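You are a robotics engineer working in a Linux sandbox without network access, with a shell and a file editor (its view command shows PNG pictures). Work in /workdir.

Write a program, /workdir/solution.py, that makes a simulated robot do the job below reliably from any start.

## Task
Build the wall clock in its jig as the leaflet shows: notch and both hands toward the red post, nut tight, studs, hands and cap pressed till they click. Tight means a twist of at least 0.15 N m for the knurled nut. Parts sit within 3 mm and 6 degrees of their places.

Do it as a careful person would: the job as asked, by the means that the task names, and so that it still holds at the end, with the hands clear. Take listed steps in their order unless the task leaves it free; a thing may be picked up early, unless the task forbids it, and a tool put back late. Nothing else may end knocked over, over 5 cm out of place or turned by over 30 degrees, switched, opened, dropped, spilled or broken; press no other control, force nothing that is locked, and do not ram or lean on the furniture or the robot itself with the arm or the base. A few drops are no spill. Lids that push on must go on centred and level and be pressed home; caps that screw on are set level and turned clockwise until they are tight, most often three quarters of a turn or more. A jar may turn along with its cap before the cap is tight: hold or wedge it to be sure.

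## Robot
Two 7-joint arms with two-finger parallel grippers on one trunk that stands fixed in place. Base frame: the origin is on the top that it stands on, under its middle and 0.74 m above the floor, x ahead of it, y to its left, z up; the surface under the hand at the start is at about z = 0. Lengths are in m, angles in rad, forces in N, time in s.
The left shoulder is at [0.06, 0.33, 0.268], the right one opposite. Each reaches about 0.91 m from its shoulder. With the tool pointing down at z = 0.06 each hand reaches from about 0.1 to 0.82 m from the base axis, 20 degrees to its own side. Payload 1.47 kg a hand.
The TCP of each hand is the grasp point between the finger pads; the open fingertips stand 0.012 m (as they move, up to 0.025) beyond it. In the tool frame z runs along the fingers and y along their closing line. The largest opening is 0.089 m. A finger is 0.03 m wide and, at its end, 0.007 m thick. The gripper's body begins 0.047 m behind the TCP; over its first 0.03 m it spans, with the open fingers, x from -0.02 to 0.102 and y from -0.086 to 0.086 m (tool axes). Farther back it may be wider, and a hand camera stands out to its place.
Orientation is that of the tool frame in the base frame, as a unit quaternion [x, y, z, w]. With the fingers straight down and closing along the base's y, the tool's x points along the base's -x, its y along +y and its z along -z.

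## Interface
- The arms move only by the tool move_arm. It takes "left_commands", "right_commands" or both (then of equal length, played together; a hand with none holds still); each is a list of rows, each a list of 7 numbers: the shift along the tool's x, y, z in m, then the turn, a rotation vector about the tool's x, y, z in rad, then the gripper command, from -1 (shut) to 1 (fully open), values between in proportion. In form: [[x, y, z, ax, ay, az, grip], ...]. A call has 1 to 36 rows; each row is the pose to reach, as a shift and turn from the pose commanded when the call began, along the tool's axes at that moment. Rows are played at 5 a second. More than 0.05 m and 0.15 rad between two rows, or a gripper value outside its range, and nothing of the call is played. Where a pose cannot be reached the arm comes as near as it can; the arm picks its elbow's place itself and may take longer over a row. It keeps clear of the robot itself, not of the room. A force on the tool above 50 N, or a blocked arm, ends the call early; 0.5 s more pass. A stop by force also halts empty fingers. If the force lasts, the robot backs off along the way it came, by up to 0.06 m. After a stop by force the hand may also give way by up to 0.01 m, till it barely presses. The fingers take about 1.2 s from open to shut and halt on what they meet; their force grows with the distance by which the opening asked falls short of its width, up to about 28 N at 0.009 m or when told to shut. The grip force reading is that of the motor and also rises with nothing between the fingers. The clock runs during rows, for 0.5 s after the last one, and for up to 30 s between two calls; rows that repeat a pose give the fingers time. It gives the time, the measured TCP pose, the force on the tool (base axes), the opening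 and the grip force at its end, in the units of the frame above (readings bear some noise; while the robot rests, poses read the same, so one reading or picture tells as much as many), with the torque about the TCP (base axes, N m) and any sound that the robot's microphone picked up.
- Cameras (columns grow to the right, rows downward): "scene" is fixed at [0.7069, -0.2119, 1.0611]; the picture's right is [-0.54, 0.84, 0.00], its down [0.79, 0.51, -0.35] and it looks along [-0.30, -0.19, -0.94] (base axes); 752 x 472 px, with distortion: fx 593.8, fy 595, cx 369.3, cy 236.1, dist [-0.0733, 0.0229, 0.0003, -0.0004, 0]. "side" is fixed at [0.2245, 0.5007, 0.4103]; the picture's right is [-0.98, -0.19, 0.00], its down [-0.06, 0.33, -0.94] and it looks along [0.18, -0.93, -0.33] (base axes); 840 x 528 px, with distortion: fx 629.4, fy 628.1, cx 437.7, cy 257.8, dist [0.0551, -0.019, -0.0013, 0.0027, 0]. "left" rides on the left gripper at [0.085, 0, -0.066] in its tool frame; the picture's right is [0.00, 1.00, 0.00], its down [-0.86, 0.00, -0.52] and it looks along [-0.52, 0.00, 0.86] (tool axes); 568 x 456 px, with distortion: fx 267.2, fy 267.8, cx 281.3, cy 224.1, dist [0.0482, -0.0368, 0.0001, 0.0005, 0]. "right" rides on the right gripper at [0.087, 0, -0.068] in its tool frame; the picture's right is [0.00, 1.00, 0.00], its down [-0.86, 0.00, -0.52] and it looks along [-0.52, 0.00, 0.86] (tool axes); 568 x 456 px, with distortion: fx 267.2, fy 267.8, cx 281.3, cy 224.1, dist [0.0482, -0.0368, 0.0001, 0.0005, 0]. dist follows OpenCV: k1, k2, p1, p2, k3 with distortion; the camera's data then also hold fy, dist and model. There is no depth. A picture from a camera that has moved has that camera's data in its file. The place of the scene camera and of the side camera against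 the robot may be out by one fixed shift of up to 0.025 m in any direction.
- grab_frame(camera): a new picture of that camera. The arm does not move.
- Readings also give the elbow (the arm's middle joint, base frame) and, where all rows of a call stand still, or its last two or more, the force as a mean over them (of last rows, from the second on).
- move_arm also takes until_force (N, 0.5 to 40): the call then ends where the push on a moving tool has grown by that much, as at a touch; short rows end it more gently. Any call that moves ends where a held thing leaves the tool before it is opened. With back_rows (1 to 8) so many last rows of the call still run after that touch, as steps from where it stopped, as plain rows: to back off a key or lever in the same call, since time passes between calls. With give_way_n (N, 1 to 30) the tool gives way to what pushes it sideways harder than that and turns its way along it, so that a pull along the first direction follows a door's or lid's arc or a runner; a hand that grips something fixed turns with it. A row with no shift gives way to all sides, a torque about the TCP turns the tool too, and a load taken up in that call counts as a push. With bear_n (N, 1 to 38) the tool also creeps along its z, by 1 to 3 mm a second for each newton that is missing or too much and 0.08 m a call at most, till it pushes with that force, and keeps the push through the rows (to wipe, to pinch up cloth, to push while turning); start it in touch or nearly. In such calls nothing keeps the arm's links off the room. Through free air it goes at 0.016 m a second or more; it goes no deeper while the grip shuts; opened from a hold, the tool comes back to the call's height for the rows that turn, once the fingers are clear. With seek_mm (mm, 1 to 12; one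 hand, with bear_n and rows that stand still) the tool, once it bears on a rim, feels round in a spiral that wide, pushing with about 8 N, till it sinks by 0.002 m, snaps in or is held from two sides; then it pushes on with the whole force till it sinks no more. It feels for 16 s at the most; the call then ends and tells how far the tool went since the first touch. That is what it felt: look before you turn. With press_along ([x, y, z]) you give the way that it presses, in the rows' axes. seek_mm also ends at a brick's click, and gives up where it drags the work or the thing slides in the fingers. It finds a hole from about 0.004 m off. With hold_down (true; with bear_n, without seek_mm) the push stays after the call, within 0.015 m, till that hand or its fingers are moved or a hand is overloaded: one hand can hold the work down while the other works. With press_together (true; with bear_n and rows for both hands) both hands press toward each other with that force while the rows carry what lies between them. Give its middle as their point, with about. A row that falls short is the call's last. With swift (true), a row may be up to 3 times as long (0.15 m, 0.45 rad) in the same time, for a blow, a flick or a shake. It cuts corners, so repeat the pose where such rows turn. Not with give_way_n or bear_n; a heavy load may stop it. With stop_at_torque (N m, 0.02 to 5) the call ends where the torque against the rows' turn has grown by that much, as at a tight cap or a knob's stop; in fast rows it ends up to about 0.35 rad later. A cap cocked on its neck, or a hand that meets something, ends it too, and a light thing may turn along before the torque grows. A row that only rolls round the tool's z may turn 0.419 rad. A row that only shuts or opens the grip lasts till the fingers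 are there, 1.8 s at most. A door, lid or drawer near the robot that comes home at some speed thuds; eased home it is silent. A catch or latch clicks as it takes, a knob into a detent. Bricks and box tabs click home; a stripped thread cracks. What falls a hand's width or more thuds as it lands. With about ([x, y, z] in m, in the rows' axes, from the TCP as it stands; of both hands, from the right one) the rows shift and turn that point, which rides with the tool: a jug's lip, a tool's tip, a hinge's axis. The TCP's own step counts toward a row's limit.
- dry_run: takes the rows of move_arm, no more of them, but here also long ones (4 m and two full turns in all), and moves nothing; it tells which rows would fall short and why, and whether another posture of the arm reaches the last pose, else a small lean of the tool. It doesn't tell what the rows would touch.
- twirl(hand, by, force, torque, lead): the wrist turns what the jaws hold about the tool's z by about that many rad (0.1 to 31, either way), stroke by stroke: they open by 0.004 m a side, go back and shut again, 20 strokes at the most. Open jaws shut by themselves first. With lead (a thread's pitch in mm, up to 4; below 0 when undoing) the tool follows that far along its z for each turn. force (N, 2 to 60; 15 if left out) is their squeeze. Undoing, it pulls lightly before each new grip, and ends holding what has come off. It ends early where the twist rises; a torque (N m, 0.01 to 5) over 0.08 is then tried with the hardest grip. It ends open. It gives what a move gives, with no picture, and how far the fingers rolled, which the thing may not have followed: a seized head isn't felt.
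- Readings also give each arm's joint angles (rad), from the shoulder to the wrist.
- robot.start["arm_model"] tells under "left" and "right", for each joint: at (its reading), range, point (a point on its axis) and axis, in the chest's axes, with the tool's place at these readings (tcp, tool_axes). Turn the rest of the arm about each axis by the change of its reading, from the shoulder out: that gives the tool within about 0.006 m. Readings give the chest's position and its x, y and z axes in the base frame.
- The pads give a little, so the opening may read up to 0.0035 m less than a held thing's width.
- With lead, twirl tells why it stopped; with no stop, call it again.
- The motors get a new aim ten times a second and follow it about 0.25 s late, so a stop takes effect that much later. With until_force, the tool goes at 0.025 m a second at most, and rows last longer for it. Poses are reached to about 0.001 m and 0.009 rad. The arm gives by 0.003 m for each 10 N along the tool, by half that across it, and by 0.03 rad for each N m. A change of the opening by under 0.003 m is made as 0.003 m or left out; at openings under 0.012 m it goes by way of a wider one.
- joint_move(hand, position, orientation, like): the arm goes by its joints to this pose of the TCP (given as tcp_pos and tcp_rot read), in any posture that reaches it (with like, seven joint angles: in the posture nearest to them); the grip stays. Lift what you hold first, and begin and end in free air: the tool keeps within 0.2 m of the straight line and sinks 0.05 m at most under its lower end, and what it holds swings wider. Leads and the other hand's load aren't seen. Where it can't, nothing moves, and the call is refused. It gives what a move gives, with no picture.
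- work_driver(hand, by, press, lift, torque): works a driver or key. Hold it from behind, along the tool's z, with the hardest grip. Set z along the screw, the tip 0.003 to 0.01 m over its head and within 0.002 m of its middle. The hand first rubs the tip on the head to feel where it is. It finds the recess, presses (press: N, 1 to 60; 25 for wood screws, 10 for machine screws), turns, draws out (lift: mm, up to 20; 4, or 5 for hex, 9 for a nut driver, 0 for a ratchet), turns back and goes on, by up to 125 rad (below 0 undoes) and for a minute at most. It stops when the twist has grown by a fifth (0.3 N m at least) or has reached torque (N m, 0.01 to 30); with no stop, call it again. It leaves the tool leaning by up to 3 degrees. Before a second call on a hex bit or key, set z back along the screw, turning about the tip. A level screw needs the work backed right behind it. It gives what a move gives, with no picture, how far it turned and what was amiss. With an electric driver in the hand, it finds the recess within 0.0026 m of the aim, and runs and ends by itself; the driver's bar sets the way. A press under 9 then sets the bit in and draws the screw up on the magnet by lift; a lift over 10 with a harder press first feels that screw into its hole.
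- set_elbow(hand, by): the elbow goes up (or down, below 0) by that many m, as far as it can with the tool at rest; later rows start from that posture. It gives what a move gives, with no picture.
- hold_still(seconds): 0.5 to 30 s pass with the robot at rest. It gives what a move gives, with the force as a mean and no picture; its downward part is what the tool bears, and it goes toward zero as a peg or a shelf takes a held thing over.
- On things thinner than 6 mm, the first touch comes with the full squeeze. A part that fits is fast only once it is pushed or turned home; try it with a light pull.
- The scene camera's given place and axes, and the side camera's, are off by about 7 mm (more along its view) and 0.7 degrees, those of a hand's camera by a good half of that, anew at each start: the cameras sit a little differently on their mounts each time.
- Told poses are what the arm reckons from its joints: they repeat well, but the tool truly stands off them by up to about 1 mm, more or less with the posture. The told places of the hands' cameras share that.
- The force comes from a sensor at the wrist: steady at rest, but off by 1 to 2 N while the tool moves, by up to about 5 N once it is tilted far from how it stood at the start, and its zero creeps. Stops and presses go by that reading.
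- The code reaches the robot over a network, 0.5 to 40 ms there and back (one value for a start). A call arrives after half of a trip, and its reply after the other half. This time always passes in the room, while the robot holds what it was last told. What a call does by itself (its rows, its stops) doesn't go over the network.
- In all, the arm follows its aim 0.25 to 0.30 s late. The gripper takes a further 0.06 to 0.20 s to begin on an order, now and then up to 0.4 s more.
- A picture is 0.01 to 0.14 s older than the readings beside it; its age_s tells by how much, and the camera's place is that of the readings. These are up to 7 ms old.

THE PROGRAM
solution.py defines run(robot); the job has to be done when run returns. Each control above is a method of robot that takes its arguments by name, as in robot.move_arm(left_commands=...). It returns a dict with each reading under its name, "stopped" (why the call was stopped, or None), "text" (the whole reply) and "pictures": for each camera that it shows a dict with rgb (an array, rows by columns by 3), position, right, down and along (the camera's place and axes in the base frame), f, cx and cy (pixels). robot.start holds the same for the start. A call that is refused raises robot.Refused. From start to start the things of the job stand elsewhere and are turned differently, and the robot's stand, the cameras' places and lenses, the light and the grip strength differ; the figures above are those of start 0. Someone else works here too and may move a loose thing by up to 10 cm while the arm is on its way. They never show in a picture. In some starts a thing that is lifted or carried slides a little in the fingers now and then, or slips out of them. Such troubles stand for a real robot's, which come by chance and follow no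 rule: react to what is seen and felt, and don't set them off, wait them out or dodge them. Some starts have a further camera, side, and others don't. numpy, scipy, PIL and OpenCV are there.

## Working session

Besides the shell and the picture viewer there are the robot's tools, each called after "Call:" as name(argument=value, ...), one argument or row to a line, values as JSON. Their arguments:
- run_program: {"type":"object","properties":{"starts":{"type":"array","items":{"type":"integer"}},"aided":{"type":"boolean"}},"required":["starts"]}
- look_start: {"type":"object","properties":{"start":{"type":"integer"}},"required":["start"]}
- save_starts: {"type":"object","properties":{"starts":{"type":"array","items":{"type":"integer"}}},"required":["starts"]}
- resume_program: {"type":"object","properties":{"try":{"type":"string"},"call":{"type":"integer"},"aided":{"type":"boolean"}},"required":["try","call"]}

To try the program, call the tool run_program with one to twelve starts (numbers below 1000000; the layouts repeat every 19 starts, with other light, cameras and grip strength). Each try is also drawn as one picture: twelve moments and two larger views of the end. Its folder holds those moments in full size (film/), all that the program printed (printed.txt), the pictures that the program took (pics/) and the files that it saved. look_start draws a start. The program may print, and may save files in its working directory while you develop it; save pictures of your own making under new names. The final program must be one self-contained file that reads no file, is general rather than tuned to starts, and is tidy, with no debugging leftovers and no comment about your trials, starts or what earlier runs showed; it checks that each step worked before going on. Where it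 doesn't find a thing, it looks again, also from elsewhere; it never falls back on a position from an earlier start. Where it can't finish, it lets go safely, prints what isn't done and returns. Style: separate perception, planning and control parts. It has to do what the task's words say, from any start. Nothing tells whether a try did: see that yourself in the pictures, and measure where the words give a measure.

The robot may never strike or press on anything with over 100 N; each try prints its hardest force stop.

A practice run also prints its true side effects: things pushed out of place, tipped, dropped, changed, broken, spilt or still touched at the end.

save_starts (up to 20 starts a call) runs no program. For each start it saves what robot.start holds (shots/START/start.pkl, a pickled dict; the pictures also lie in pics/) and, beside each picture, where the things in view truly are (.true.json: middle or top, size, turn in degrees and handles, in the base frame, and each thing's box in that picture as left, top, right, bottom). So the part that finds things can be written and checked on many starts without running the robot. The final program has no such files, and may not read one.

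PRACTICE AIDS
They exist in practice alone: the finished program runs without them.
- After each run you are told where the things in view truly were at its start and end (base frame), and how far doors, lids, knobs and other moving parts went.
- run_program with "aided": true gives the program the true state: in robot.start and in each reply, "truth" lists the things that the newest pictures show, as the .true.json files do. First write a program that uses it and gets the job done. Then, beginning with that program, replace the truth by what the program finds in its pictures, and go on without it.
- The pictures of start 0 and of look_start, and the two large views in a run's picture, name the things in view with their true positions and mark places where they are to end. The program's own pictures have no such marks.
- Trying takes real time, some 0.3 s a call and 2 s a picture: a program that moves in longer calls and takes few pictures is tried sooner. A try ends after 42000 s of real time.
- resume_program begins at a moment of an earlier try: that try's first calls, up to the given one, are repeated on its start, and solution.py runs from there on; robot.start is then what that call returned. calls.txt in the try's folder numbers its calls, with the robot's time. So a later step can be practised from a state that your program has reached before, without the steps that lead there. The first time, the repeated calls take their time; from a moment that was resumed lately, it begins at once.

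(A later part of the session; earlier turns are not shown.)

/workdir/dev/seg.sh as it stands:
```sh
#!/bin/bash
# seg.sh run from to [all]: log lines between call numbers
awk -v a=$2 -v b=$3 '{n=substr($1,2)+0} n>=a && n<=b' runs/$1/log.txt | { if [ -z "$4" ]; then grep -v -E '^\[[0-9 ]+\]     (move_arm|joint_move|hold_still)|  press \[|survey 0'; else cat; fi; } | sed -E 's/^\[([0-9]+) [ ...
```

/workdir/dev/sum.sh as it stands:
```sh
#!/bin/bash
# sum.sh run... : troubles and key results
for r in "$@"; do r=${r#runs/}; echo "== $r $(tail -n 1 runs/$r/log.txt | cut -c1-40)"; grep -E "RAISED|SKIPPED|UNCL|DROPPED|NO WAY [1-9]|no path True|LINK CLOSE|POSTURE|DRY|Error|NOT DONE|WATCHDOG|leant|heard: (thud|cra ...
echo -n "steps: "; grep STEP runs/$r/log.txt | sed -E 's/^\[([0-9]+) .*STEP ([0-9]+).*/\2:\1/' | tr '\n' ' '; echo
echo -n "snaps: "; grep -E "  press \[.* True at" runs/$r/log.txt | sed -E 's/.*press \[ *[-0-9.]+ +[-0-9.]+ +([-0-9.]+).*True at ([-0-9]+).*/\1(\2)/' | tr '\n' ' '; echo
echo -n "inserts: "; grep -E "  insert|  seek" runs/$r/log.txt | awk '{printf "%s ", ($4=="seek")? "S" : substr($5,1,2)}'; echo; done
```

```bash
cd /workdir; bash dev/sum.sh runs/073_* | grep -v "^steps\|^snaps\|^inserts\|POSTURE" | cut -c1-220; cat src/34_grasps.py
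```

```text
== 073_start295 [881 1382 1870] END
== 073_start296 [805 1272 1907] END
== 073_start297 [832 1285 1696] END
78 RAISED the fingers met something above the stud
129 LINK CLOSE 2.81 solid 5 ball 5 [ 1.232 -0.529 -0.557 2.892 -0.405 0.754 1.829]
512 LINK CLOSE -10.8 solid 5 ball 5 [ 1.143 -0.545 0.003 2.99 0.002 0.698 -1.644]
513 LINK CLOSE -10.28 solid 5 ball 5 [ 1.143 -0.543 0.003 2.99 0.002 0.698 -1.644]
== 073_start298 [864 1396 1864] END
# ----------------------------------------------------------------------------------------------------------------------
# Grasps
# ----------------------------------------------------------------------------------------------------------------------

TIP = fingertip(0.015)
ALL_ROUND = np.arange(12) * np.pi / 6
PAD_END = TIP - 0.002
LOW_HEADROOM = 0.007
STUD_OFFSET = -0.0115  # a stud is held at the pads' edge, so that its pin stands clear of the fingers


@dataclass
class Grasp:
    tool: np.ndarray
    width: float  # of the part between the pads
    gap: float = 0.011  # by how much more the jaws are open before they shut
    cost: float = 0.0
    spare: float = 0.001  # the fingertips feel for what the part lies on and stay this far off it; None if they don't
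    headroom: float = 0.0  # the hand comes straight down from this height; up to there it comes along its fingers

    @property
    def way(self):
        return -Z if self.headroom else self.tool[:3, 2]

    def back(self, distance):
        rise = min(distance, self.headroom)
        return shifted(self.tool, rise * Z - (distance - rise) * self.tool[:3, 2])

    def chain(self):
        """Above the part, and at the part with enough lift for the clearance from its support not to count."""
        return [self.back(0.025), shifted(self.tool, 0.0025 * Z)]

    def likeness(self, other):
        """1 if the fingers stand as in the other grasp; near 0 if they are elsewhere or turned by half a radian."""
        step = inverse(self.tool) @ other.tool
        return np.exp((abs(step[1, 1]) + step[2, 2] - 2) / 0.04 - (np.linalg.norm(step[:3, 3]) / 0.02) ** 2)

    def following(self, old, new):
        """The grasp after its part has turned out to lie at the new pose rather than the old one."""
        tool = turned(self.tool, old[:3, 3], turn_of(new @ inverse(old)) * Z)
        return replace(self, tool=shifted(tool, (new - old)[:3, 3] * (1, 1, 0)))


def fingers_at(point, yaw, lean=0.0, offset=0.0):
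    """The tool pose that has a point between the fingertips, `offset` from their middle toward the camera."""
    return hand_down(point, yaw, lean) @ make_pose((-offset, 0, -TIP))


def lowest_corner(tool):
    return place(tool, [(-FINGER_HALF_WIDTH, 0, TIP), (FINGER_HALF_WIDTH, 0, TIP)])[:, 2].min()


def squared(held):
    """The pose of a part in the tool frame once the pads have centred it and turned its flanks to themselves."""
    axis = held[:3, 2]
    if abs(axis[1]) > 0.7:
        return held
    return shifted(turned(held, held[:3, 3], np.cross(axis, unit(axis * (1, 0, 1)))), -held[1, 3] * Y)


def distinct(grasps, count, step):
    """The best grasps that differ by about this step in how the hand is turned."""
    chosen = {}
    for grasp in sorted(grasps, key=lambda grasp: grasp.cost):
        chosen.setdefault(tuple(np.round(grasp.tool[:3, ::2] / step).flat), grasp)
    return list(chosen.values())[:count]


def clearances(tool, balls, solids, shifts):
    """The least gap between the spheres of a tool and the solids, after each of the shifts."""
    return (distance_to(solids, place(tool, balls[:, :3]) + shifts[:, None]) - balls[:, 3]).min(1)


def headroom_of(tool, balls, solids):
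    """From how high the hand can come straight down to a pose; 0 if it can't get there from any height."""
    steps = np.array([0.008, 0.018, 0.032, 0.05])[:, None]
    for headroom, way in ((np.inf, -Z), (LOW_HEADROOM, tool[:3, 2])):
        if clearances(tool, balls, solids, LOW_HEADROOM * Z - steps * way).min() > -0.0005:
            return headroom
    return 0.0


def part_grasps(part, pose, solids, awkward=False):
    """The grasps of a flat part, however it lies, that bring the pads far enough down its edges.

    The pads end short of the fingertips, so on a bare surface only the corners of far-leaning fingers get a hold.
    For a part in an `awkward` place, more turns, offsets and openings of the hand are tried."""
    solids = [solid for solid in solids if solid.distance(pose[:3, 3]) < 0.2]
    if not part.straight:
        solids += part_solids(part, pose)[1:]
    slants = [(0.0, 0.0), (-0.2, -0.009), (0.2, 0.009), (-0.6, -0.013), (0.6, 0.013), (-1.15, -0.0214)]
    slants += [(0.0, -0.011), (0.0, 0.011), (-0.9, -0.0165)] * awkward
    turns = np.arange(24) * np.pi / 12 if awkward else ALL_ROUND
    if part.straight or (part.blade and not awkward):
        turns = turns[np.abs(np.sin(turns)) < 0.3]
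    tilted_washer = not part.blade and abs(pose[2, 2]) < 0.9999
    along = np.arctan2(pose[1, 2], pose[0, 2]) if tilted_washer else np.arctan2(-pose[0, 1], pose[1, 1])
    sinks = np.linspace(0, max(part.height / 2 - part.tips, 0.0025), 9)
    skew_cost = (2 if pose[2, 2] > 0 else 12) * bool(part.blade)  # rolled about its blade, a hand ends up on its side
    width, grasps = 2 * part.radius, []
    for gap in (0.012, 0.005)[:1 + awkward]:
        balls = np.r_[gripper_balls(width + gap), gripper_balls(width)[:56]]
        for (rank, x), turn, (lean, offset) in itertools.product(enumerate(part.grips), turns, slants):
            edge = place(pose, x * X + np.linspace(0, part.height, 21)[:, None] * Z)
            tool = fingers_at(edge[10], along + turn, lean, offset)
            tool = shifted(tool, (edge[10, 2] - lowest_corner(tool)) * Z)
            free = np.cumprod(clearances(tool, balls, solids, np.outer([LOW_HEADROOM, *-sinks], Z)) > -0.0005).sum() - 1
            if free <= 0:
                continue
            tool, grounded = shifted(tool, -sinks[free - 1] * Z), free < len(sinks)
            across, upward, ahead = place(inverse(tool), edge).T
            hold = part.height * np.mean((np.abs(across) < FINGER_HALF_WIDTH) & (ahead < PAD_END))
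            headroom = hold > 0.0006 and headroom_of(tool, balls, solids)
            if headroom:
                cost = (2.2 * abs(lean) ** 0.5 + 1500 * max(0.0018 - hold, 0) + 0.5 * grounded + 0.2 * rank
                        + 30 * abs(offset) * (lean == 0) + 1.0 * (gap < 0.01) + 1.5 * np.isfinite(headroom)
                        + skew_cost * abs(np.sin(turn)) + 3 * abs(upward[-1] - upward[0]) / part.height)
                grasps.append(Grasp(tool, width, gap, cost, 0.0 if grounded else None, headroom))
    return distinct(grasps, 70, 0.4) if awkward else distinct(grasps, 14, 0.1)


def makeshift_grasps(part, pose, solids):
    """Grasps that only serve to lay a flat part aside: by its faces if it stands on its rim, or by a hand's blade."""
    places = (part.blade[-2][0], 0.022, -0.012) if part in (HOUR, MINUTE) else ()
    sections = [(x, 2 * np.interp(x, *zip(*part.blade)), 0.002) for x in places]  # place, width and thickness
    hub, grasps = Ball(place(pose, part.height / 2 * Z), part.height / 2), []
    for x, width, thickness in [(0.0, 2 * part.radius, part.height)] * on_its_rim(pose) + sections:
        frame = pose @ make_pose((x, 0, thickness / 2))
        if on_its_rim(pose):
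            frame = frame @ flat_pose(0, 0, np.arctan2(pose[2, 0], -pose[2, 1])) @ make_pose(turn=np.pi / 2 * X)
            width, thickness = thickness, width
        stub = replace(HANGER, radius=width / 2, height=thickness, tips=min(thickness - 0.004, 0.002), grips=(0.0,))
        grasps += part_grasps(stub, frame @ make_pose(-thickness / 2 * Z), solids + [hub] * (x != 0), True)[:30]
    return [replace(grasp, cost=grasp.cost + 10) for grasp in grasps]


def mounting_grasps(item, level):
    """The grasps in which a loose part can be mounted; there are none if it lies the wrong way."""
    foot = item.centre * (1, 1, 0) + (level + 0.001) * Z
    if item.body is STUD_BODY:
        along = np.arctan2(item.axis[1], item.axis[0])
        tools = [fingers_at(foot, along, 0, STUD_OFFSET)] if abs(item.axis[2]) < 0.15 else []
    else:
        tools = [fingers_at(foot + 0.001 * Z, yaw) for yaw in ALL_ROUND] if item.axis[2] > 0.98 else []
    return [Grasp(tool, item.body.width) for tool in tools]


def regrasp(body, pose):
    """A grasp in which a loose part could be mounted once it has been let go at this pose and has come to rest."""
    axis = pose[:3, 2] * (1, 1, 0) + 1e-6 * X if body is STUD_BODY else Z
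    return mounting_grasps(Item(body, axis_pose(body, place(pose, body.middle), axis)), 0.004)[0]


def bites(item):
    """The ways for the jaws to shut on a loose part: yaws, turns away from them, line of touch, width and cost."""
    body, along = item.body, np.arctan2(item.axis[1], item.axis[0])
    flank = place(item.pose, np.linspace(0, body.height, 21)[:, None] * Z)
    if abs(item.axis[2]) > 0.97:
        yield [0.0], np.arange(48) * np.pi / 24, flank, body.width, np.zeros(48)
    else:
        turns = np.array([0, -0.2, 0.2, -0.4, 0.4] if body is STUD_BODY else [0.0])
        yield [along, along + np.pi], turns, flank, body.width, 2 * np.abs(turns)
    if body is STUD_BODY and abs(item.axis[2]) < 0.15:
        ends = place(item.pose, (body.height - STUD_PIN) / 2 * Z) + np.linspace(-0.002, 0.002, 9)[:, None] * Z
        yield [along - np.pi / 2, along + np.pi / 2], np.zeros(1), ends, body.height + STUD_PIN, np.full(1, 0.8)


def shifting_grasps(item, level, gap, solids):
    """The best grasps of any kind, the jaws open by `gap` more than the part is wide, that keep the gripper clear."""
    solids = [solid for solid in solids if solid.distance(item.centre) < 0.3]
    best_offset = STUD_OFFSET if item.body is STUD_BODY and abs(item.axis[2]) > 0.97 else 0.0
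    leans = np.outer((0.3, 0.6, 0.85, 1.05), (-1, 1)).ravel().tolist() + [0.0]
    offsets = np.outer((0.006, 0.0105, 0.013), (-1, 1)).ravel().tolist() + [0.0]
    grasps = []
    for yaws, turns, touch, width, turn_costs in bites(item):
        middle, balls = touch.mean(0), gripper_balls(width + gap)
        spins = np.array([turned(np.eye(4), middle, turn * Z) for turn in turns])
        for yaw, lean, offset, lift in itertools.product(yaws, leans, offsets, (0.001, 0.003, 0.005)):
            tool = fingers_at(middle, yaw, lean, offset)
            tool = tool @ make_pose(Z * (lowest_corner(tool) - level - lift) / np.cos(lean))
            x, _, z = place(inverse(tool), touch).T
            on_pads = (np.abs(x) < FINGER_HALF_WIDTH - 0.002) & (z < PAD_END)
            hold = np.linalg.norm(touch[-1] - touch[0]) * np.mean(on_pads)
            if hold > 0.0035:
                tools = spins @ tool
                centres = np.einsum("nab,mb->nma", tools[:, :3, :3], balls[:, :3]) + tools[:, None, :3, 3] + 0.0025 * Z
                rooms = (distance_to(solids, centres) - balls[:, 3]).min(1)
                costs = (0.8 * abs(lean) + 25 * abs(offset - best_offset) + 150 * max(0.007 - hold, 0) + turn_costs
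                         + 500 * np.maximum(0.0035 - rooms, 0) + 0.0075 / gap)
                grasps += [Grasp(tools[index], width, gap, costs[index]) for index in np.flatnonzero(rooms > 0.0002)]
    return distinct(grasps, 60, 0.4)


def escapes(thing, pose, solids):
    """The best shifts by which a part could slide toward more room without running into anything or rolling."""
    corners, shares = place(pose, thing.corners), np.linspace(0, 1, 8)[1:, None, None]
    rolls = isinstance(thing, Body) and abs(pose[2, 2]) < 0.7
    shifts = [length * heading(yaw) for length in (0.03, 0.06) for yaw in np.arange(48) * np.pi / 24]
    shifts = [shift for shift in shifts if distance_to(solids, corners + 0.003 * Z + shares * shift).min() > -0.001
              and not (rolls and abs(np.cross(shift, pose[:3, 2])[2]) > 0.006)]
    above = pose[:3, 3] + np.outer((0.02, 0.06), Z)
    return sorted(shifts, key=lambda shift: -distance_to(solids, above + shift).sum())[:10]


def drags(thing, pose, solids):
    """Ways to draw a part along under a corner of the shut fingers, each as its start and its end; the best first."""
    solids = [solid for solid in solids if solid.distance(pose[:3, 3]) < 0.35]
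    corners, balls, shifts, ways = place(pose, thing.corners), gripper_balls(0.0), escapes(thing, pose, solids), []
    for x in [0.0] + ([-0.011, 0.022, thing.blade[-2][0]] if thing.blade else []):
        point = place(pose, (x, 0, 0.001 if x else thing.height / 2))
        point[2] = corners[np.linalg.norm(corners - point, axis=1) < 0.014, 2].max(initial=point[2])
        for yaw, lean, side in itertools.product(np.arange(24) * np.pi / 12, (0.3, 0.6, 0.9, 1.15), (-1, 1)):
            tool = fingers_at(point, yaw, side * lean, side * FINGER_HALF_WIDTH)
            headroom = headroom_of(tool, balls, solids)
            for rank, shift in enumerate(shifts if headroom else []):
                room = clearances(tool, balls, solids, np.linspace(0.002 * Z, 0.002 * Z + shift, 7)).min()
                end = Grasp(shifted(tool, shift), 0.0, headroom=room > 0.001 and headroom_of(shifted(tool, shift), balls, solids))
                if end.headroom:
                    cost = 0.2 * rank + lean + 500 * max(0.003 - room, 0)
                    ways.append((Grasp(tool, 0.0, 0.0, cost, headroom=headroom), end))
                    break
    return sorted(ways, key=lambda way: way[0].cost)[:60]


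def setting_down(thing, held):
    """The best two ways (cost, tool pose) to set a part down at the origin so that it comes to rest rightly."""
    options = []
    rolls = (-0.6, 0.6) if isinstance(thing, Part) and abs(held[1, 2]) > 0.7 else (0.0,)
    for lean, roll in itertools.product(np.arange(-23, 17) * 0.05, rolls):
        tool = make_pose(turn=roll * X) @ hand_down(np.zeros(3), 0.0, lean)
        tool = shifted(tool, -place(tool @ held, thing.middle))
        underside, tilt = thing.underside(tool @ held), np.arccos(np.clip((tool @ held)[2, 2], -1, 1))
        floor = min(underside, lowest_corner(tool) - 0.012 * abs(np.sin(roll)))
        if thing is STUD_BODY:
            tilt = max(abs(np.pi / 2 - tilt) - 0.45 * (abs(held[2, 2]) > 0.8), 0)
        elif thing not in (CAP_BODY, HOUR, MINUTE):
            tilt = min(tilt, np.pi - tilt)
        options.append((6 * tilt + 150 * (underside - floor) + (0.1 + 3 * abs(roll)) * abs(lean), shifted(tool, -floor * Z)))
    return sorted(options, key=lambda option: option[0])[:2]


def righting_costs(grasps, thing, pose):
    """For each grasp of a part that lies at the pose, how hard it would be to set it down the right way."""
    return np.array([setting_down(thing, squared(inverse(grasp.tool) @ pose))[0][0] for grasp in grasps])


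@dataclass
class Pinch:
    """A way to take the face by its rim: at an angle from the notch, with the tool's y up (1) or down (-1)."""
    angle: float
    side: int

    OPENING, DEPTH, PITCH, TILT, CARRY = 0.018, 0.016, np.radians(22), np.radians(8), 0.122

    def tool(self, face, pitch=0.0, depth=DEPTH):
        out, up = heading(self.angle), self.side * Z
        rim = out * FACE_RADIUS - FACE_THICKNESS / 2 * Z
        flat = make_pose(rim + out * (TIP - depth), np.array([np.cross(out, up), up, -out]).T)
        return face @ turned(flat, rim, pitch * np.cross(out, Z))

    def scoop(self, face, share):
        """The stand is too low for a level hand, so the hand comes in pitched and tips the face up to meet it."""
        out = heading(self.angle)
        tipped = face @ turned(np.eye(4), -out * STAND_RADIUS - FACE_THICKNESS * Z, share * self.TILT * np.cross(out, Z))
        return self.tool(tipped, (1 - share) * self.PITCH)

    def chain(self, face, seat):
        """From before the face on its stand to behind the face on its seat."""
        lifted, over = (shifted(pose, (self.CARRY - pose[2, 3]) * Z) for pose in (face, seat))
        halfway = flat_pose(*(lifted + over)[:2, 3] / 2, yaw_of(lifted + over), self.CARRY)
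        return [self.tool(face, self.PITCH, -0.015), self.scoop(face, 0), self.scoop(face, 1),
                self.tool(lifted), self.tool(halfway), *self.ending(seat)]

    def ending(self, seat):
        """Over the seat, on it, and drawn back from it."""
        face = shifted(seat, FACE_THICKNESS * Z)
        return [self.tool(shifted(face, (self.CARRY - face[2, 3]) * Z)), self.tool(face), self.tool(face, depth=-0.008)]


def notch_hook(face, turn, height, side, flip, lean):
    """The tool pose that has one finger of the jaws, open by 0.05, in the notch of a face turned on its stand."""
    upright = hand_down((0.1095, side * 0.0285, fingertip(0.05) + height), flip)
    leaning = turned(upright, (0.0945, 0, height), lean * Y)
    return face @ flat_pose(0, 0, turn) @ flat_pose(0.007 * max(-lean, 0), 0) @ leaning


class HoleSearch:
    """Works out how a held part is off from the places and heights at which it was stopped on its way down.

    Each barrier is given by the height of its top, its x in the part's frame and the play that the part has on it.
    A part that rests on a barrier may seem to be lower than that by `give`."""

    def __init__(self, barriers, spreads, give=0.0025):
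        self.barriers, self.give = sorted(barriers, reverse=True), give
        random = np.random.default_rng(0)
        self.errors = random.normal(size=(4000, 3)) * spreads * random.choice([1, 2, 4], (4000, 1))
        self.weights = np.exp(-0.3 * np.linalg.norm(self.errors / np.maximum(spreads, 1e-9), axis=1))

    def is_through(self, height):
        return height < self.barriers[-1][0] - self.give

    def explains(self, height):
        return any(abs(top - height) < 0.0018 for top, _, _ in self.barriers)

    def chances(self, offsets):
        """For each barrier, error and offset (x, y, yaw), the chance of passing."""
        x, y, yaw = np.moveaxis(self.errors + np.asarray(offsets)[..., None, :], -1, 0)
        return np.array([0.5 + 0.47 * np.tanh((play + 0.0002 - np.hypot(x, y + arm * yaw)) / 0.0003) for _, arm, play in self.barriers])

    def stopped(self, offset, height):
        """Takes a stop into account and tells the offset to try next."""
        index = int(np.argmin([abs(top - height) for top, _, _ in self.barriers]))
        chances = self.chances(offset)
        self.weights = self.weights * chances[:index].prod(0) * (1 - chances[index])
        self.weights /= self.weights.sum()
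        trials = -self.errors[np.random.default_rng(0).choice(len(self.errors), 150, p=self.weights)]
        return trials[np.argmax(self.chances(trials).prod(0) @ self.weights)]


def shaft_barriers(hole, seat):
    """The steps of the shaft that a part with this hole has to pass."""
    return [(top, 0.0, max(hole - radius, 0.0003)) for radius, top in SHAFT_STEPS if top > seat + 0.002]
```

```bash
cd /workdir && cat src/45_rig.py
```

```text
class Rig:
    """The working arm with its camera and its load, moving among the things on the bench."""

    SIGHTING_OFFSETS = [(-0.05, 0, 0), (-0.03, 0.04, 0), (-0.03, -0.04, 0), (0, 0.045, 0), (0, -0.045, 0), (0, 0, -0.01)]

    def __init__(self, arm, bench):
        self.arm, self.bench = arm, bench
        self.mount = np.eye(4)
        self.load = None
        self.dropped = None  # what has slipped out, and where
        self.snaps_at_take = 0
        self.misses = []  # the grasps in which the fingers have failed to get a thing
        self.berth = 0.006  # the room that the hand leaves when it comes up to a part from the side

    @property
    def load_pose(self):
        return self.arm.pose @ self.load.held

    @property
    def has_taken(self):
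        """Whether the last grasp has lifted its thing, even if that has since slipped out."""
        return self.load is not None or self.dropped is not None

    def balls(self, opening=None):
        balls = gripper_balls(self.arm.opening if opening is None else opening)
        return balls if self.load is None else np.r_[balls, self.load.balls()]

    def rate(self, chains, margin=0.004, opening=None, solids=None):
        """For each chain of poses, the cost of passing it, and the postures along it."""
        solids = self.bench.obstacles() if solids is None else solids
        if not len(chains):
            return np.zeros(0), []
        rated = self.arm.planner.postures(chains, self.balls(opening), solids, self.arm.posture, margin, 0.1 if self.load else 0.03)
        return np.array([cost for cost, _ in rated]), [postures for _, postures in rated]

    def travel(self, posture, pose, roam):
        """Goes through free air to a pose, in this posture, and tells whether it got there."""
        arm = self.arm
        for _ in range(2):
            route = arm.planner.path(arm.posture, posture, self.balls(), self.bench.obstacles(), bool(self.load), roam)
            if route is None:
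                log('no path', roam)  #DBG
                return False
            arrived = arm.follow(route, pose)
            self.check_load()
            if arm.reply["stopped"]:
                self.bench.surprises.append(Ball(arm.pose[:3, 3] + 0.05 * unit((pose - arm.pose)[:3, 3]), 0.03))
                raise Trouble("the arm ran into something")
            if arrived:
                return True
        return False

    def go(self, chains, margin=0.004, bias=0.0, opening=None, solids=None, roam=True):
        """Goes to the start of the best chain of poses that the arm can pass, and tells which it is, or None.

        It makes a detour only if it can't get to any of the best in a plain way."""
        costs, postures = self.rate(chains, margin, opening, solids)
        best = list(np.argsort(costs + bias)[:min(4, np.isfinite(costs).sum())])
        for roaming, index in list(itertools.product(sorted({False, roam}), best)):
            if index in best and self.travel(postures[index][0], chains[index][0], roaming):
                if len(chains[index]) == 1 or self.arm.can_pass(chains[index][1:]):
                    return index
                best.remove(index)
        log('NO WAY', len(chains), np.isfinite(costs).sum())  #DBG
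        return None

    def reach(self, chains, place_name, **options):
        index = self.go(chains, **options)
        if index is None:
            raise Trouble(f"the arm found no way to {place_name}")
        return index

    def withdraw(self, target, stride):
        """Goes straight to a pose in free air, even if the report of a lost load cuts the move short."""
        if not self.arm.move(target, stride) and self.arm.lost_load:
            self.arm.move(target, stride)

    def rise(self, height):
        """Lifts the tool, past the face's rim, until the fingertips stand at least at this height."""
        missing, sidestep = height - lowest_corner(self.arm.aim), self.bench.way_out(self.arm.aim, self.balls())
        if missing > 0.002:
            if sidestep.any():
                log('SIDESTEP', mm(sidestep))  #DBG
                self.arm.shift(sidestep, until_force=5)
            self.withdraw(shifted(self.arm.aim, missing * Z), 0.02)

    # Looking

    def view(self):
        self.arm.wait(0.5)
        view = View(self.arm.picture(), self.mount, self.arm.pose, self.arm.opening)
        _snap(self, _caller())  #DBG
        return view

    def arm_solids(self):
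        """The whole arm as it stands, for the pictures of a fixed camera."""
        centres, radii = self.arm.kinematics.balls(self.arm.posture, gripper_balls(self.arm.opening)[-23:])
        return self.arm.planner.own_base + self.bench.other_arm + [Ball(*ball) for ball in zip(centres[0], radii)]

    def screens(self, but=None):
        """What may hide a thing from the hand camera."""
        return self.bench.room()[1:4] + self.bench.things(but) + self.bench.other_arm + self.arm.planner.own_base

    def look_at(self, target, distance, azimuths=ALL_ROUND, elevations=(1.3,)):
        """A view of a target from one of these directions, earlier elevations preferred, or None."""
        screens = [solid for solid in self.screens() if solid.distance(target) > 0.0045]
        for farther, lower in ((0.0, 0.0), (0.05, 0.2), (0.1, 0.2)):
            options = [(viewpoint(target, distance + farther, azimuth, elevation - lower), 0.4 * rank)
                       for rank, elevation in enumerate(elevations) for azimuth in azimuths]
            options = [option for option in options if not hidden(screens, place(option[0], CAMERA_PLACE), target[None], 0.004)[0]]
            if self.go([[pose] for pose, _ in options], 0.008, np.array([bias for _, bias in options])) is not None:
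                return self.view()
        return None

    def look_twice(self, target, distance, elevations):
        """Views of a target from two sides, as far as the arm gets there."""
        first = self.look_at(target, distance, ALL_ROUND, elevations)
        if first is None:
            return []
        second = self.look_at(target, distance, other_sides(first, target), elevations)
        return [first] if second is None else [first, second]

    # Taking and setting down

    def sighting_ways(self, grasp, solids):
        """Straight ways to above a grasp from where its part looks different; the last comes from above."""
        balls = gripper_balls(grasp.width + grasp.gap)
        ways = [[grasp.back(0.025 + 0.03 * share) @ make_pose(share * np.array(offset)) for share in (1, 0.8, 0.6, 0.4, 0.2)]
                for offset in self.SIGHTING_OFFSETS]
        rooms = [min((distance_to(solids, place(tool, balls[:, :3])) - balls[:, 3]).min() for tool in way) for way in ways]
        return [way for way, room in zip(ways[:-1], rooms) if room > self.berth] + ways[-1:]

    def approach(self, grasps, but, margin, bias=0.0):
        """Brings the open hand over the best of the grasps. Gives its index and two views of the part, or None."""
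        solids = self.bench.obstacles(but)
        costs = np.array([grasp.cost + 3 * sum(map(grasp.likeness, self.misses)) for grasp in grasps]) + bias
        for opening in {grasp.width + grasp.gap for grasp in grasps}:
            group = [index for index, grasp in enumerate(grasps) if grasp.width + grasp.gap == opening]
            costs[group] += self.rate([grasps[index].chain() for index in group], margin, opening, solids)[0]
        for index in np.argsort(costs)[:min(3, np.isfinite(costs).sum())]:
            grasp = grasps[index]
            self.arm.set_opening(grasp.width + grasp.gap)
            chains = [way + grasp.chain() for way in self.sighting_ways(grasp, solids)]
            log('sighting ways', len(chains))  #DBG
            if self.go(chains, margin, 0.3 * np.arange(len(chains)), grasp.width + grasp.gap, solids) is not None:
                aside = self.view()
                if not self.arm.move(grasp.back(0.025), until_force=6):
                    self.misses.append(grasp)
                    self.berth += 0.005
                    raise Trouble("the hand met something on its way to a part")
                return index, [aside, self.view()]
        return None

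    def poise(self, grasp):
        """Brings the hand exactly onto the last straight stretch before a grasp, and tells how long that is."""
        short = min(0.015, grasp.headroom or np.inf)
        self.arm.settle(grasp.back(short), (grasp.back(short + 0.005) - grasp.back(short))[:3, 3], 0.0004)
        return short

    def take(self, grasp, thing, pose, squeeze=0.0):
        """Lowers the hand into a grasp, shuts it to the opening `squeeze` and lifts the thing that lies at the pose."""
        arm, way, surface = self.arm, grasp.way, grasp.spare is not None
        self.misses.append(grasp)
        short = self.poise(grasp)
        for _ in range(2):
            touched = arm.touch((short + 0.005 * surface) * way, 2.5 if surface else 4, 0.002)
            short = (grasp.tool[:3, 3] - arm.pose[:3, 3]) @ way
            if short < 0.0025:
                break
        log('  take: touched', touched, 'short', mm(short))  #DBG
        if short > 0.0025:
            arm.move(grasp.back(0.04))
            raise Trouble(f"the fingers met something above the {thing.name}")
        if surface and (grasp.spare or not touched):
            arm.shift(-(grasp.spare if touched else 0.005) * way)
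        for _ in range(3):
            arm.set_opening(squeeze)
            if not arm.reply["stopped"]:
                break
            arm.set_opening(grasp.width + grasp.gap)
        arm.wait(0.5)
        origin, caught = arm.pose, -0.0035 < arm.opening - grasp.width < 0.0025
        if caught:
            arm.lost_load = False
            self.misses.pop()
            self.load, self.snaps_at_take = Load(thing, squared(inverse(origin) @ pose), arm.opening, origin), arm.snaps
            log('  held', mm((inverse(origin) @ pose)[:3, 3]), mm(arm.opening))  #DBG
        else:
            arm.set_opening(grasp.width + grasp.gap)
        if grasp.headroom == LOW_HEADROOM:
            self.withdraw(grasp.back(LOW_HEADROOM), 0.012)
        self.withdraw(grasp.back(0.035), 0.012)
        if not caught:
            raise Trouble(f"the fingers missed the {thing.name}")
        self.check_load()

    def check_load(self, look=False):
        """Raises Trouble if what the hand held has left it, or has turned in it.

        The opening tells little about the soft rubber washer, so that is looked for, on any doubt or on request."""
        arm, load = self.arm, self.load
        if load is None or not (look or arm.lost_load or arm.opening < load.width - 0.0017):
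            return
        if not look:
            arm.wait(1.5)
        if load.thing is RUBBER and shows_rubber(self.view(), self.load_pose):
            arm.lost_load, load.width = False, arm.opening
            return
        arm.lost_load = False
        if arm.opening > arm.asked_opening + 0.003:
            load.width = arm.opening
            raise Trouble(f"the {load.thing.name} turned in the fingers")
        self.dropped, self.load = (load.thing, self.load_pose[:3, 3]), None
        raise Trouble(f"the {load.thing.name} slipped out of the fingers")

    def release(self, gap=0.008):
        width, self.load = self.load.width, None
        self.arm.set_opening(width + gap)
        self.arm.lost_load = False

    def set_down(self, tools, solids=None, bias=0.0):
        """Puts the load down with the tool at the best of these poses, and tells where it then lies."""
        chains = [[tool @ make_pose(-0.04 * Z), shifted(tool, 0.006 * Z)] for tool in tools]
        tool = tools[self.reach(chains, "a place to set its load down", margin=0.0, bias=bias, solids=solids)]
        self.arm.move(shifted(tool, 0.008 * Z), until_force=5)
        self.arm.touch(-0.011 * Z, 2.5)
        self.check_load()
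        pose = self.load_pose
        self.release()
        self.arm.move(self.arm.aim @ make_pose(-0.04 * Z))
        return pose

    def drag(self, thing, pose, but=None):
        """Draws a part that the fingers cannot get round toward the open, and tells how it should then lie."""
        arm, solids = self.arm, self.bench.obstacles(but)
        ways, self.misses = drags(thing, pose, solids + arm.planner.no_hand_zone), []
        chains, costs = [start.chain() + end.chain()[::-1] for start, end in ways], [start.cost for start, _ in ways]
        arm.set_opening(0)
        start, end = ways[self.reach(chains, f"the {thing.name}", margin=0.0, bias=costs, solids=solids)]
        shift = (end.tool - start.tool)[:3, 3]
        log('DRAG', thing.name, len(ways), mm(shift @ self.bench.jig[:3, :3]), 'lean', np.degrees(np.arccos(-start.tool[2, 2])), start.headroom)  #DBG
        if arm.touch(-(self.poise(start) + 0.006) * Z, 2.5):
            arm.play([arm.aim] * 8 + arm.line(shifted(arm.aim, shift), 0.003), **arm.bearing_down(2.5))
        arm.move(end.back(0.025), until_force=8)
        return shifted(pose, shift)

    def let_go(self):
        """The last resort: lowers the load onto whatever lies below it and opens the fingers there."""
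        self.arm.touch(-lowest_corner(self.arm.aim) * Z, stride=0.005)
        self.release()
        self.arm.move(self.arm.aim @ make_pose(-0.04 * Z))

    # Fitting

    def insert(self, seat, search, start, force=2.5, doubt=None, tries=9, on_retry=None):
        """Lowers the load from the height `start` to its seat, trying offsets until it has passed all barriers.

        With `doubt` the tool feels round for the hole, unless the load is through by that much already.
        `on_retry` is called, if given, whenever the load has been lifted again."""
        arm, offset = self.arm, np.zeros(3)
        for _ in range(tries):
            above = seat @ flat_pose(*offset, start - seat[2, 3])
            arm.settle(above @ inverse(self.load.held), 0.004 * Z, about=self.load.held[:3, 3])
            self.check_load()
            landed = inverse(seat) @ self.load_pose
            for _ in range(3):
                touched = arm.touch((seat[2, 3] - 0.002 - self.load_pose[2, 3]) * Z, force)
                height = self.load_pose[2, 3]
                near_seat = search.is_through(height) and height < seat[2, 3] + 0.008
                if not touched or search.explains(height) or near_seat:
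                    break
            log('  insert', self.load.thing.name, 'offset', mm(landed[:2, 3]), round(np.degrees(yaw_of(landed)), 2), 'stop', mm(height), touched)  #DBG
            if doubt and not search.is_through(height + doubt):
                arm.seek()
                log('  seek', mm((inverse(seat) @ self.load_pose)[:2, 3]), mm(self.load_pose[2, 3]))  #DBG
            self.check_load()
            if search.is_through(self.load_pose[2, 3]) and np.linalg.norm((self.load_pose - seat)[:2, 3]) < 0.0065:
                return
            if 'peek' in _LOG: _LOG['peek']('stopped')  #DBG
            offset = search.stopped((*landed[:2, 3], yaw_of(landed)), height)
            arm.shift((start - self.load_pose[2, 3]) * Z, stride=0.005)
            if on_retry:
                on_retry()
        raise Trouble(f"the {self.load.thing.name} did not go on")

    def press_home(self, tools, opening, point, share, on_touch):
        """Presses with the fingertips, which touch at each of these tool poses.

        The push acts on the line that lies by `share` of the way from the tool's axis to the point.
        `on_touch` is called, if given, before it begins. Tells whether the fingers met anything."""
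        arm, snaps = self.arm, self.arm.snaps
        arm.set_opening(opening)
        nearest = min(tools, key=lambda tool: np.linalg.norm(turn_of(inverse(tool) @ arm.aim)))
        step = inverse(nearest) @ arm.aim
        if np.linalg.norm(step[:2, 3]) > 0.005 or np.linalg.norm(turn_of(step)) > 0.3:
            chains = [[shifted(tool, 0.035 * Z), shifted(tool, 0.016 * Z)] for tool in tools]
            nearest = tools[self.reach(chains, "a part that is to be pressed", margin=0.001)]
        arm.settle(shifted(nearest, 0.014 * Z), 0.005 * Z, 0.0004)
        unloaded = arm.wrench
        for _ in range(2):
            touched = arm.touch((nearest[2, 3] - 0.004 - arm.aim[2, 3]) * Z, 2.5)
            if not touched or arm.pose[2, 3] < nearest[2, 3] + 0.003:
                break
        log('  press from', mm(arm.pose[:3, 3] - nearest[:3, 3]), touched)  #DBG
        if touched:
            if on_touch and arm.snaps == snaps:
                on_touch()
            arm.press(unloaded, 0.006, share * place(inverse(nearest), point)[1])
        arm.move(shifted(nearest, 0.03 * Z))
        return touched or arm.snaps > snaps
```

```bash
cd /workdir && cat src/32_bench.py; W=170 bash dev/seg.sh 073_start297 506 516 all
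```

```text
def viewpoint(target, distance, azimuth, elevation):
    """The tool pose from which the hand camera sees a target, well clear of the fingers in the picture."""
    tool = hand_down(np.zeros(3), azimuth, np.pi / 2 - elevation - CAMERA_SLANT + 0.21)
    eye = target + distance * (heading(azimuth) * np.cos(elevation) + Z * np.sin(elevation))
    return shifted(tool, eye - place(tool, CAMERA_PLACE))


def other_sides(view, target):
    """Azimuths from which a target looks clearly different than it does in a view."""
    away = view.eye - target
    return np.arctan2(away[1], away[0]) + np.array([1.0, -1.0, 1.5, -1.5, 2.1, -2.1])


def gripper_solids(tools, opening):
    """The spheres of the gripper, at these poses, that come near the bench top."""
    balls = gripper_balls(opening)
    return [Ball(centre, radius) for tool in tools for centre, radius in zip(place(tool, balls[:, :3]), balls[:, 3])
            if centre[2] - radius < 0.04]


def leaflet_solid(leaflet, spare=0.0):
    length = LEAFLET_TOP * np.hypot(1, LEAFLET_SLOPE)
    return Box.spanning(leaflet @ make_pose(turn=np.arctan(LEAFLET_SLOPE) * Y),
                        (-0.003, -LEAFLET_HALF_WIDTH - 0.005 - spare, 0), (0.2, LEAFLET_HALF_WIDTH + 0.005 + spare, length + 0.01))


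class Bench:
    """What is known of the things on the bench. The work area is laid out in the jig's frame."""

    AREA_LOW, AREA_HIGH = (-0.31, -0.58), (0.31, 0.4)
    OUTSKIRTS = [((0.23, -0.62), (0.48, 0.4)), ((-0.33, -0.9), (0.48, -0.52))]  # where a dropped part may roll to

    def __init__(self, jig):
        self.jig = self.shaft = jig
        self.board = self.leaflet = self.stand = None
        self.face = None  # while it lies on its stand
        self.dial = None  # the face once it is in the jig
        self.stack = []  # the parts that are on the shaft
        self.studs = []  # the holes that have a stud in them
        self.waiting = {}  # poses of the parts that came on the board
        self.loose = []
        self.reserved = []  # space that loose parts have to stay out of
        self.other_arm = []
        self.surprises = []  # where the arm has met something that is not on the map

    @property
    def face_seat(self):
        """The pose of the face's underside with its hole on the shaft and its notch round the red post.

        The shaft gives a little and the post does not, so the face keeps toward the side where the notch has room."""
        middle = (self.shaft[:3, 3] + place(self.jig, -0.001 * X)) / 2
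        toward = place(self.jig, (*RED_POST, 0)) - middle
        return flat_pose(*middle[:2], np.arctan2(toward[1], toward[0]), FACE.seat)

    def seat_face(self):
        """Enters the face as lying in the jig."""
        self.face, self.reserved, self.dial = None, [], shifted(self.face_seat, FACE_THICKNESS * Z)

    def place_board(self, board):
        """Enters the parts board; if it has been entered before, what lies on it has moved along."""
        if self.board is None:
            self.waiting = {part: board @ flat_pose(*part.slot, RIDGE_TOP) for part in BOARD_PARTS}
        else:
            shift = board @ inverse(self.board)
            self.waiting = {part: shift @ pose if self.on_board(pose[:3, 3]) else pose for part, pose in self.waiting.items()}
            for item in self.loose:
                item.pose = shift @ item.pose if self.on_board(item.centre) else item.pose
        self.board = board

    def on_board(self, point):
        below = point * (1, 1, 0) + BOARD_TOP / 2 * Z
        return point[2] > BOARD_TOP - 0.002 and board_solids(self.board)[0].distance(below) < 0

    def hole(self, index, turn=0.0):
        """The pose of a stud in a hole; its x points outward, and then turned by `turn`."""
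        return self.dial @ make_pose(STUD_HOLES[index]) @ flat_pose(0, 0, index * np.pi / 2 + turn)

    @property
    def open_holes(self):
        return [index for index in range(len(STUD_HOLES)) if index not in self.studs]

    def seat(self, part):
        return shifted(self.shaft, part.seat * Z)

    @property
    def fittings(self):
        """The solids of what has been mounted above the face."""
        solids = [solid for part in self.stack if part.seat > FACE.seat for solid in part_solids(part, self.seat(part))]
        top = FACE.seat + FACE_THICKNESS + STUD_BODY.height + 0.001
        return solids + [Column(self.hole(index)[:2, 3], STUD_BODY.width / 2, FACE.seat, top) for index in self.studs]

    def room(self):
        """The bench top, the robot's trunk, and the space round the work area, which is taken to be occupied."""
        return [Box.spanning(np.eye(4), (-2, -2, -1), (2, 2, 0)),
                Box.spanning(make_pose(0.11 * Z, -POLE_LEAN * Y), (-0.024, -0.024, 0), (0.024, 0.024, 1)),
                Column(np.zeros(2), 0.052, 0, 0.085),
                Box.spanning(np.eye(4), (-0.13, -0.032, 0.08), (0.072, 0.032, 0.112)),
                Box.spanning(np.eye(4), (-0.5, -0.15, 0.7), (-0.03, 0.15, 2)),
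                Box.spanning(self.jig, (0.46, -2, 0), (1, 2, 2)), Box.spanning(self.jig, (-1, -2, 0), (1, -1.17, 2)),
                Box.spanning(self.jig, (-0.1, 0.42, 0), (1, 2, 0.06)), Box.spanning(self.jig, (-0.12, 0.58, 0), (1, 2, 0.3))]

    def things(self, but=None):
        """The things of the job, apart from the loose parts."""
        solids = jig_solids(self.jig) + self.fittings
        solids += [solid for part, pose in self.waiting.items() if part is not but for solid in part_solids(part, pose)]
        if self.board is not None and self.board is not but:
            solids += board_solids(self.board)
        if self.leaflet is not None and self.leaflet is not but:
            solids.append(leaflet_solid(self.leaflet))
        if self.stand is not None:
            solids.append(Column(self.stand, STAND_RADIUS, 0, STAND_TOP + 0.006 * (self.face is None)))
        return solids + [face_solid(face) for face in (self.face, self.dial) if face is not None and face is not but]

    def face_hides(self, point, view):
        return hidden([face_solid(self.face if self.dial is None else self.dial)], view.eye, point[None], 0.003)[0]

    def obstacles(self, but=None, spare=0.0):
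        """All that the arm has to keep clear of, with this much room to spare at the leaflet."""
        solids = self.room() + self.things(but) + self.other_arm + self.surprises
        solids += [item.ball for item in self.loose if item is not but]
        if self.leaflet is None:
            solids.append(leaflet_solid(self.jig @ flat_pose(0.12, 0), 0.15))
        elif spare:
            solids.append(leaflet_solid(self.leaflet @ flat_pose(-spare, 0), spare))
        if self.board is None or self.stand is None:
            solids.append(Box.spanning(self.jig, (*self.AREA_LOW, 0), (*self.AREA_HIGH, 0.05)))
        return solids

    def level(self, points, under_face=False):
        """The height of the surface on which a loose part would lie at these points."""
        points = np.asarray(points, float)
        level = np.zeros(points.shape[:-1])
        for solid in jig_solids(self.jig)[:1] + (board_solids(self.board)[:1] if self.board is not None else []):
            inside = solid.distance(points * (1, 1, 0) + solid.pose[2, 3] * Z) < 0
            level = np.where(inside, 2 * solid.half[2], level)
        if self.dial is None or under_face:
            return level
        on_face = np.linalg.norm((points - self.dial[:3, 3])[..., :2], axis=-1) < FACE_RADIUS
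        return np.where(on_face, self.dial[2, 3], level)

    def gap_under(self, part, pose):
        """How far a flat part at this pose is from anything that could bear it."""
        return distance_to(self.room()[:1] + self.things(self.leaflet), place(pose, part.edge_points)).min()

    def resting(self, part, pose):
        """The measured pose of a flat part, made level if it nearly is, and brought down onto what bears it."""
        if pose[2, 2] > np.cos(0.06 if part.blade else 0.12):
            pose = flat_pose(*pose[:2, 3], yaw_of(pose), place(pose, part.middle)[2] - part.height / 2)
        return shifted(pose, -np.clip(self.gap_under(part, pose), -0.003, 0.003) * Z)

    def level_under(self, item):
        """The height of the surface that a loose part rests on; it may be higher than that under its middle."""
        points = item.centre + np.array([(0, 0, 0), *ring(0.004, 0)])
        levels = np.r_[self.level(points), self.level(points, under_face=True)]
        return float(levels[np.argmin(np.abs(levels - item.body.underside(item.pose)))])

    def way_out(self, tool, balls):
        """The level shift that brings the spheres of a tool out from under the face."""
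        face, centres = self.face if self.dial is None else self.dial, place(tool, balls[:, :3])
        if face is None:
            return np.zeros(3)
        outward = (centres - face[:3, 3]) * (1, 1, 0)
        depths = (FACE_RADIUS + balls[:, 3] + 0.003 - np.linalg.norm(outward, axis=1)) * (centres[:, 2] < face[2, 3] - FACE_THICKNESS)
        return unit(outward[np.argmax(depths)]) * max(depths.max(), 0)

    def neighbours(self, item):
        return [other.ball for other in self.loose if other is not item]

    def readiness(self, item):
        """Parts that lie on the face come first, then those that have been tried least and have most room."""
        room = float(distance_to(self.neighbours(item) + self.things(), item.centre))
        return (item.centre[2] > POST_TOP) * 2.5 - item.attempts + room

    def crowding(self, tools, opening):
        """How many loose parts the gripper would run into at these poses."""
        solids = gripper_solids(tools, opening)
        return sum(distance_to(solids, item.centre) < item.body.reach + 0.003 for item in self.loose)

    def reserve(self, passes):
        self.reserved = [ball for tool, opening in passes for ball in gripper_solids([tool], opening)]

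    def surface(self, cell, low=AREA_LOW, high=AREA_HIGH, under_face=False):
        """A grid of points on the surfaces of a part of the work area."""
        steps = [np.arange(start, end, cell) for start, end in zip(low, high)]
        grid = place(self.jig, np.stack(np.meshgrid(*steps, [0.0], indexing="ij"), -1)[:, :, 0])
        grid[..., 2] = self.level(grid, under_face)
        return grid

    def in_the_way(self, item):
        """Whether a loose part lies where the face would hinder its pick, or where the hand has to pass."""
        room = 0.17 if item.body is STUD_BODY else 0.135
        return (np.linalg.norm((item.centre - self.jig[:3, 3])[:2]) < room
                or distance_to(self.reserved, item.centre) < item.body.reach + 0.006)

    def free_spots(self, near, shoulder):
        """Open spots on the bench top, within easy reach, at which to put a loose part down; the nearest first."""
        spots = self.surface(0.02, (-0.24, -0.52), (0.3, 0.36)).reshape(-1, 3)
        solids = self.obstacles()[1:] + [Column(shoulder, 0.068, 0, 1)]
        reach = np.linalg.norm((spots - shoulder)[:, :2], axis=1)
        spots = spots[(distance_to(solids + self.reserved, spots + 0.008 * Z) > 0.042) & (distance_to(solids, spots + 0.17 * Z) > 0.11)
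                      & (np.linalg.norm(spots - self.jig[:3, 3], axis=1) > 0.19) & (reach > 0.27) & (reach < 0.72)]
        return spots[np.argsort(np.linalg.norm(spots - near, axis=1))]


506 move_arm p [ 162.1 -104. 40.9] F [-0.1 0. 0.3] w 23.2 
507 move_arm {'until_force': 2.5} p [ 162.2 -103.8 25.1] OFF [ 0.07 0.09 -4.02] 0.007 F [-0.2 -0.4 -0.1] w 23.2 stopped in row 10 (right hand): touch
507 take: touched True short -0.98
508 move_arm p [ 162.4 -103.9 26.3] F [-0.3 -0.6 -0.3] w 23.2 
509 move_arm p [ 162.4 -103.9 26.2] F [-0.1 -0.4 -0.1] w 11.8 
510 hold_still {'seconds': 0.5} p [ 162.4 -103.8 26.2] F [-0.1 -0.3 -0.7] w 11.8 
510 held [-16.38 -0.21 20.34] 11.8
511 move_arm p [ 162.1 -104.2 61.3] F [-0.1 -0.5 -0.4] w 11.8 
512 move_arm p [ 162.4 -104.2 85.7] F [ 0. -0.6 -0.4] w 11.8 
512 LINK CLOSE -10.8 solid 5 ball 5 [ 1.143 -0.545 0.003 2.99 0.002 0.698 -1.644]
513 hold_still {'seconds': 0.5} p [ 162.3 -104.4 85.4] F [ 0.2 -0.5 -0.5] w 11.8 
513 LINK CLOSE -10.28 solid 5 ball 5 [ 1.143 -0.543 0.003 2.99 0.002 0.698 -1.644]
515 joint_move p [ 355.3 -161.8 97. ] F [-0.1 -0.3 -1.1] w 11.8 
516 joint_move p [ 552.7 -286.7 110. ] F [-0.5 0. -0.6] w 11.8 
```

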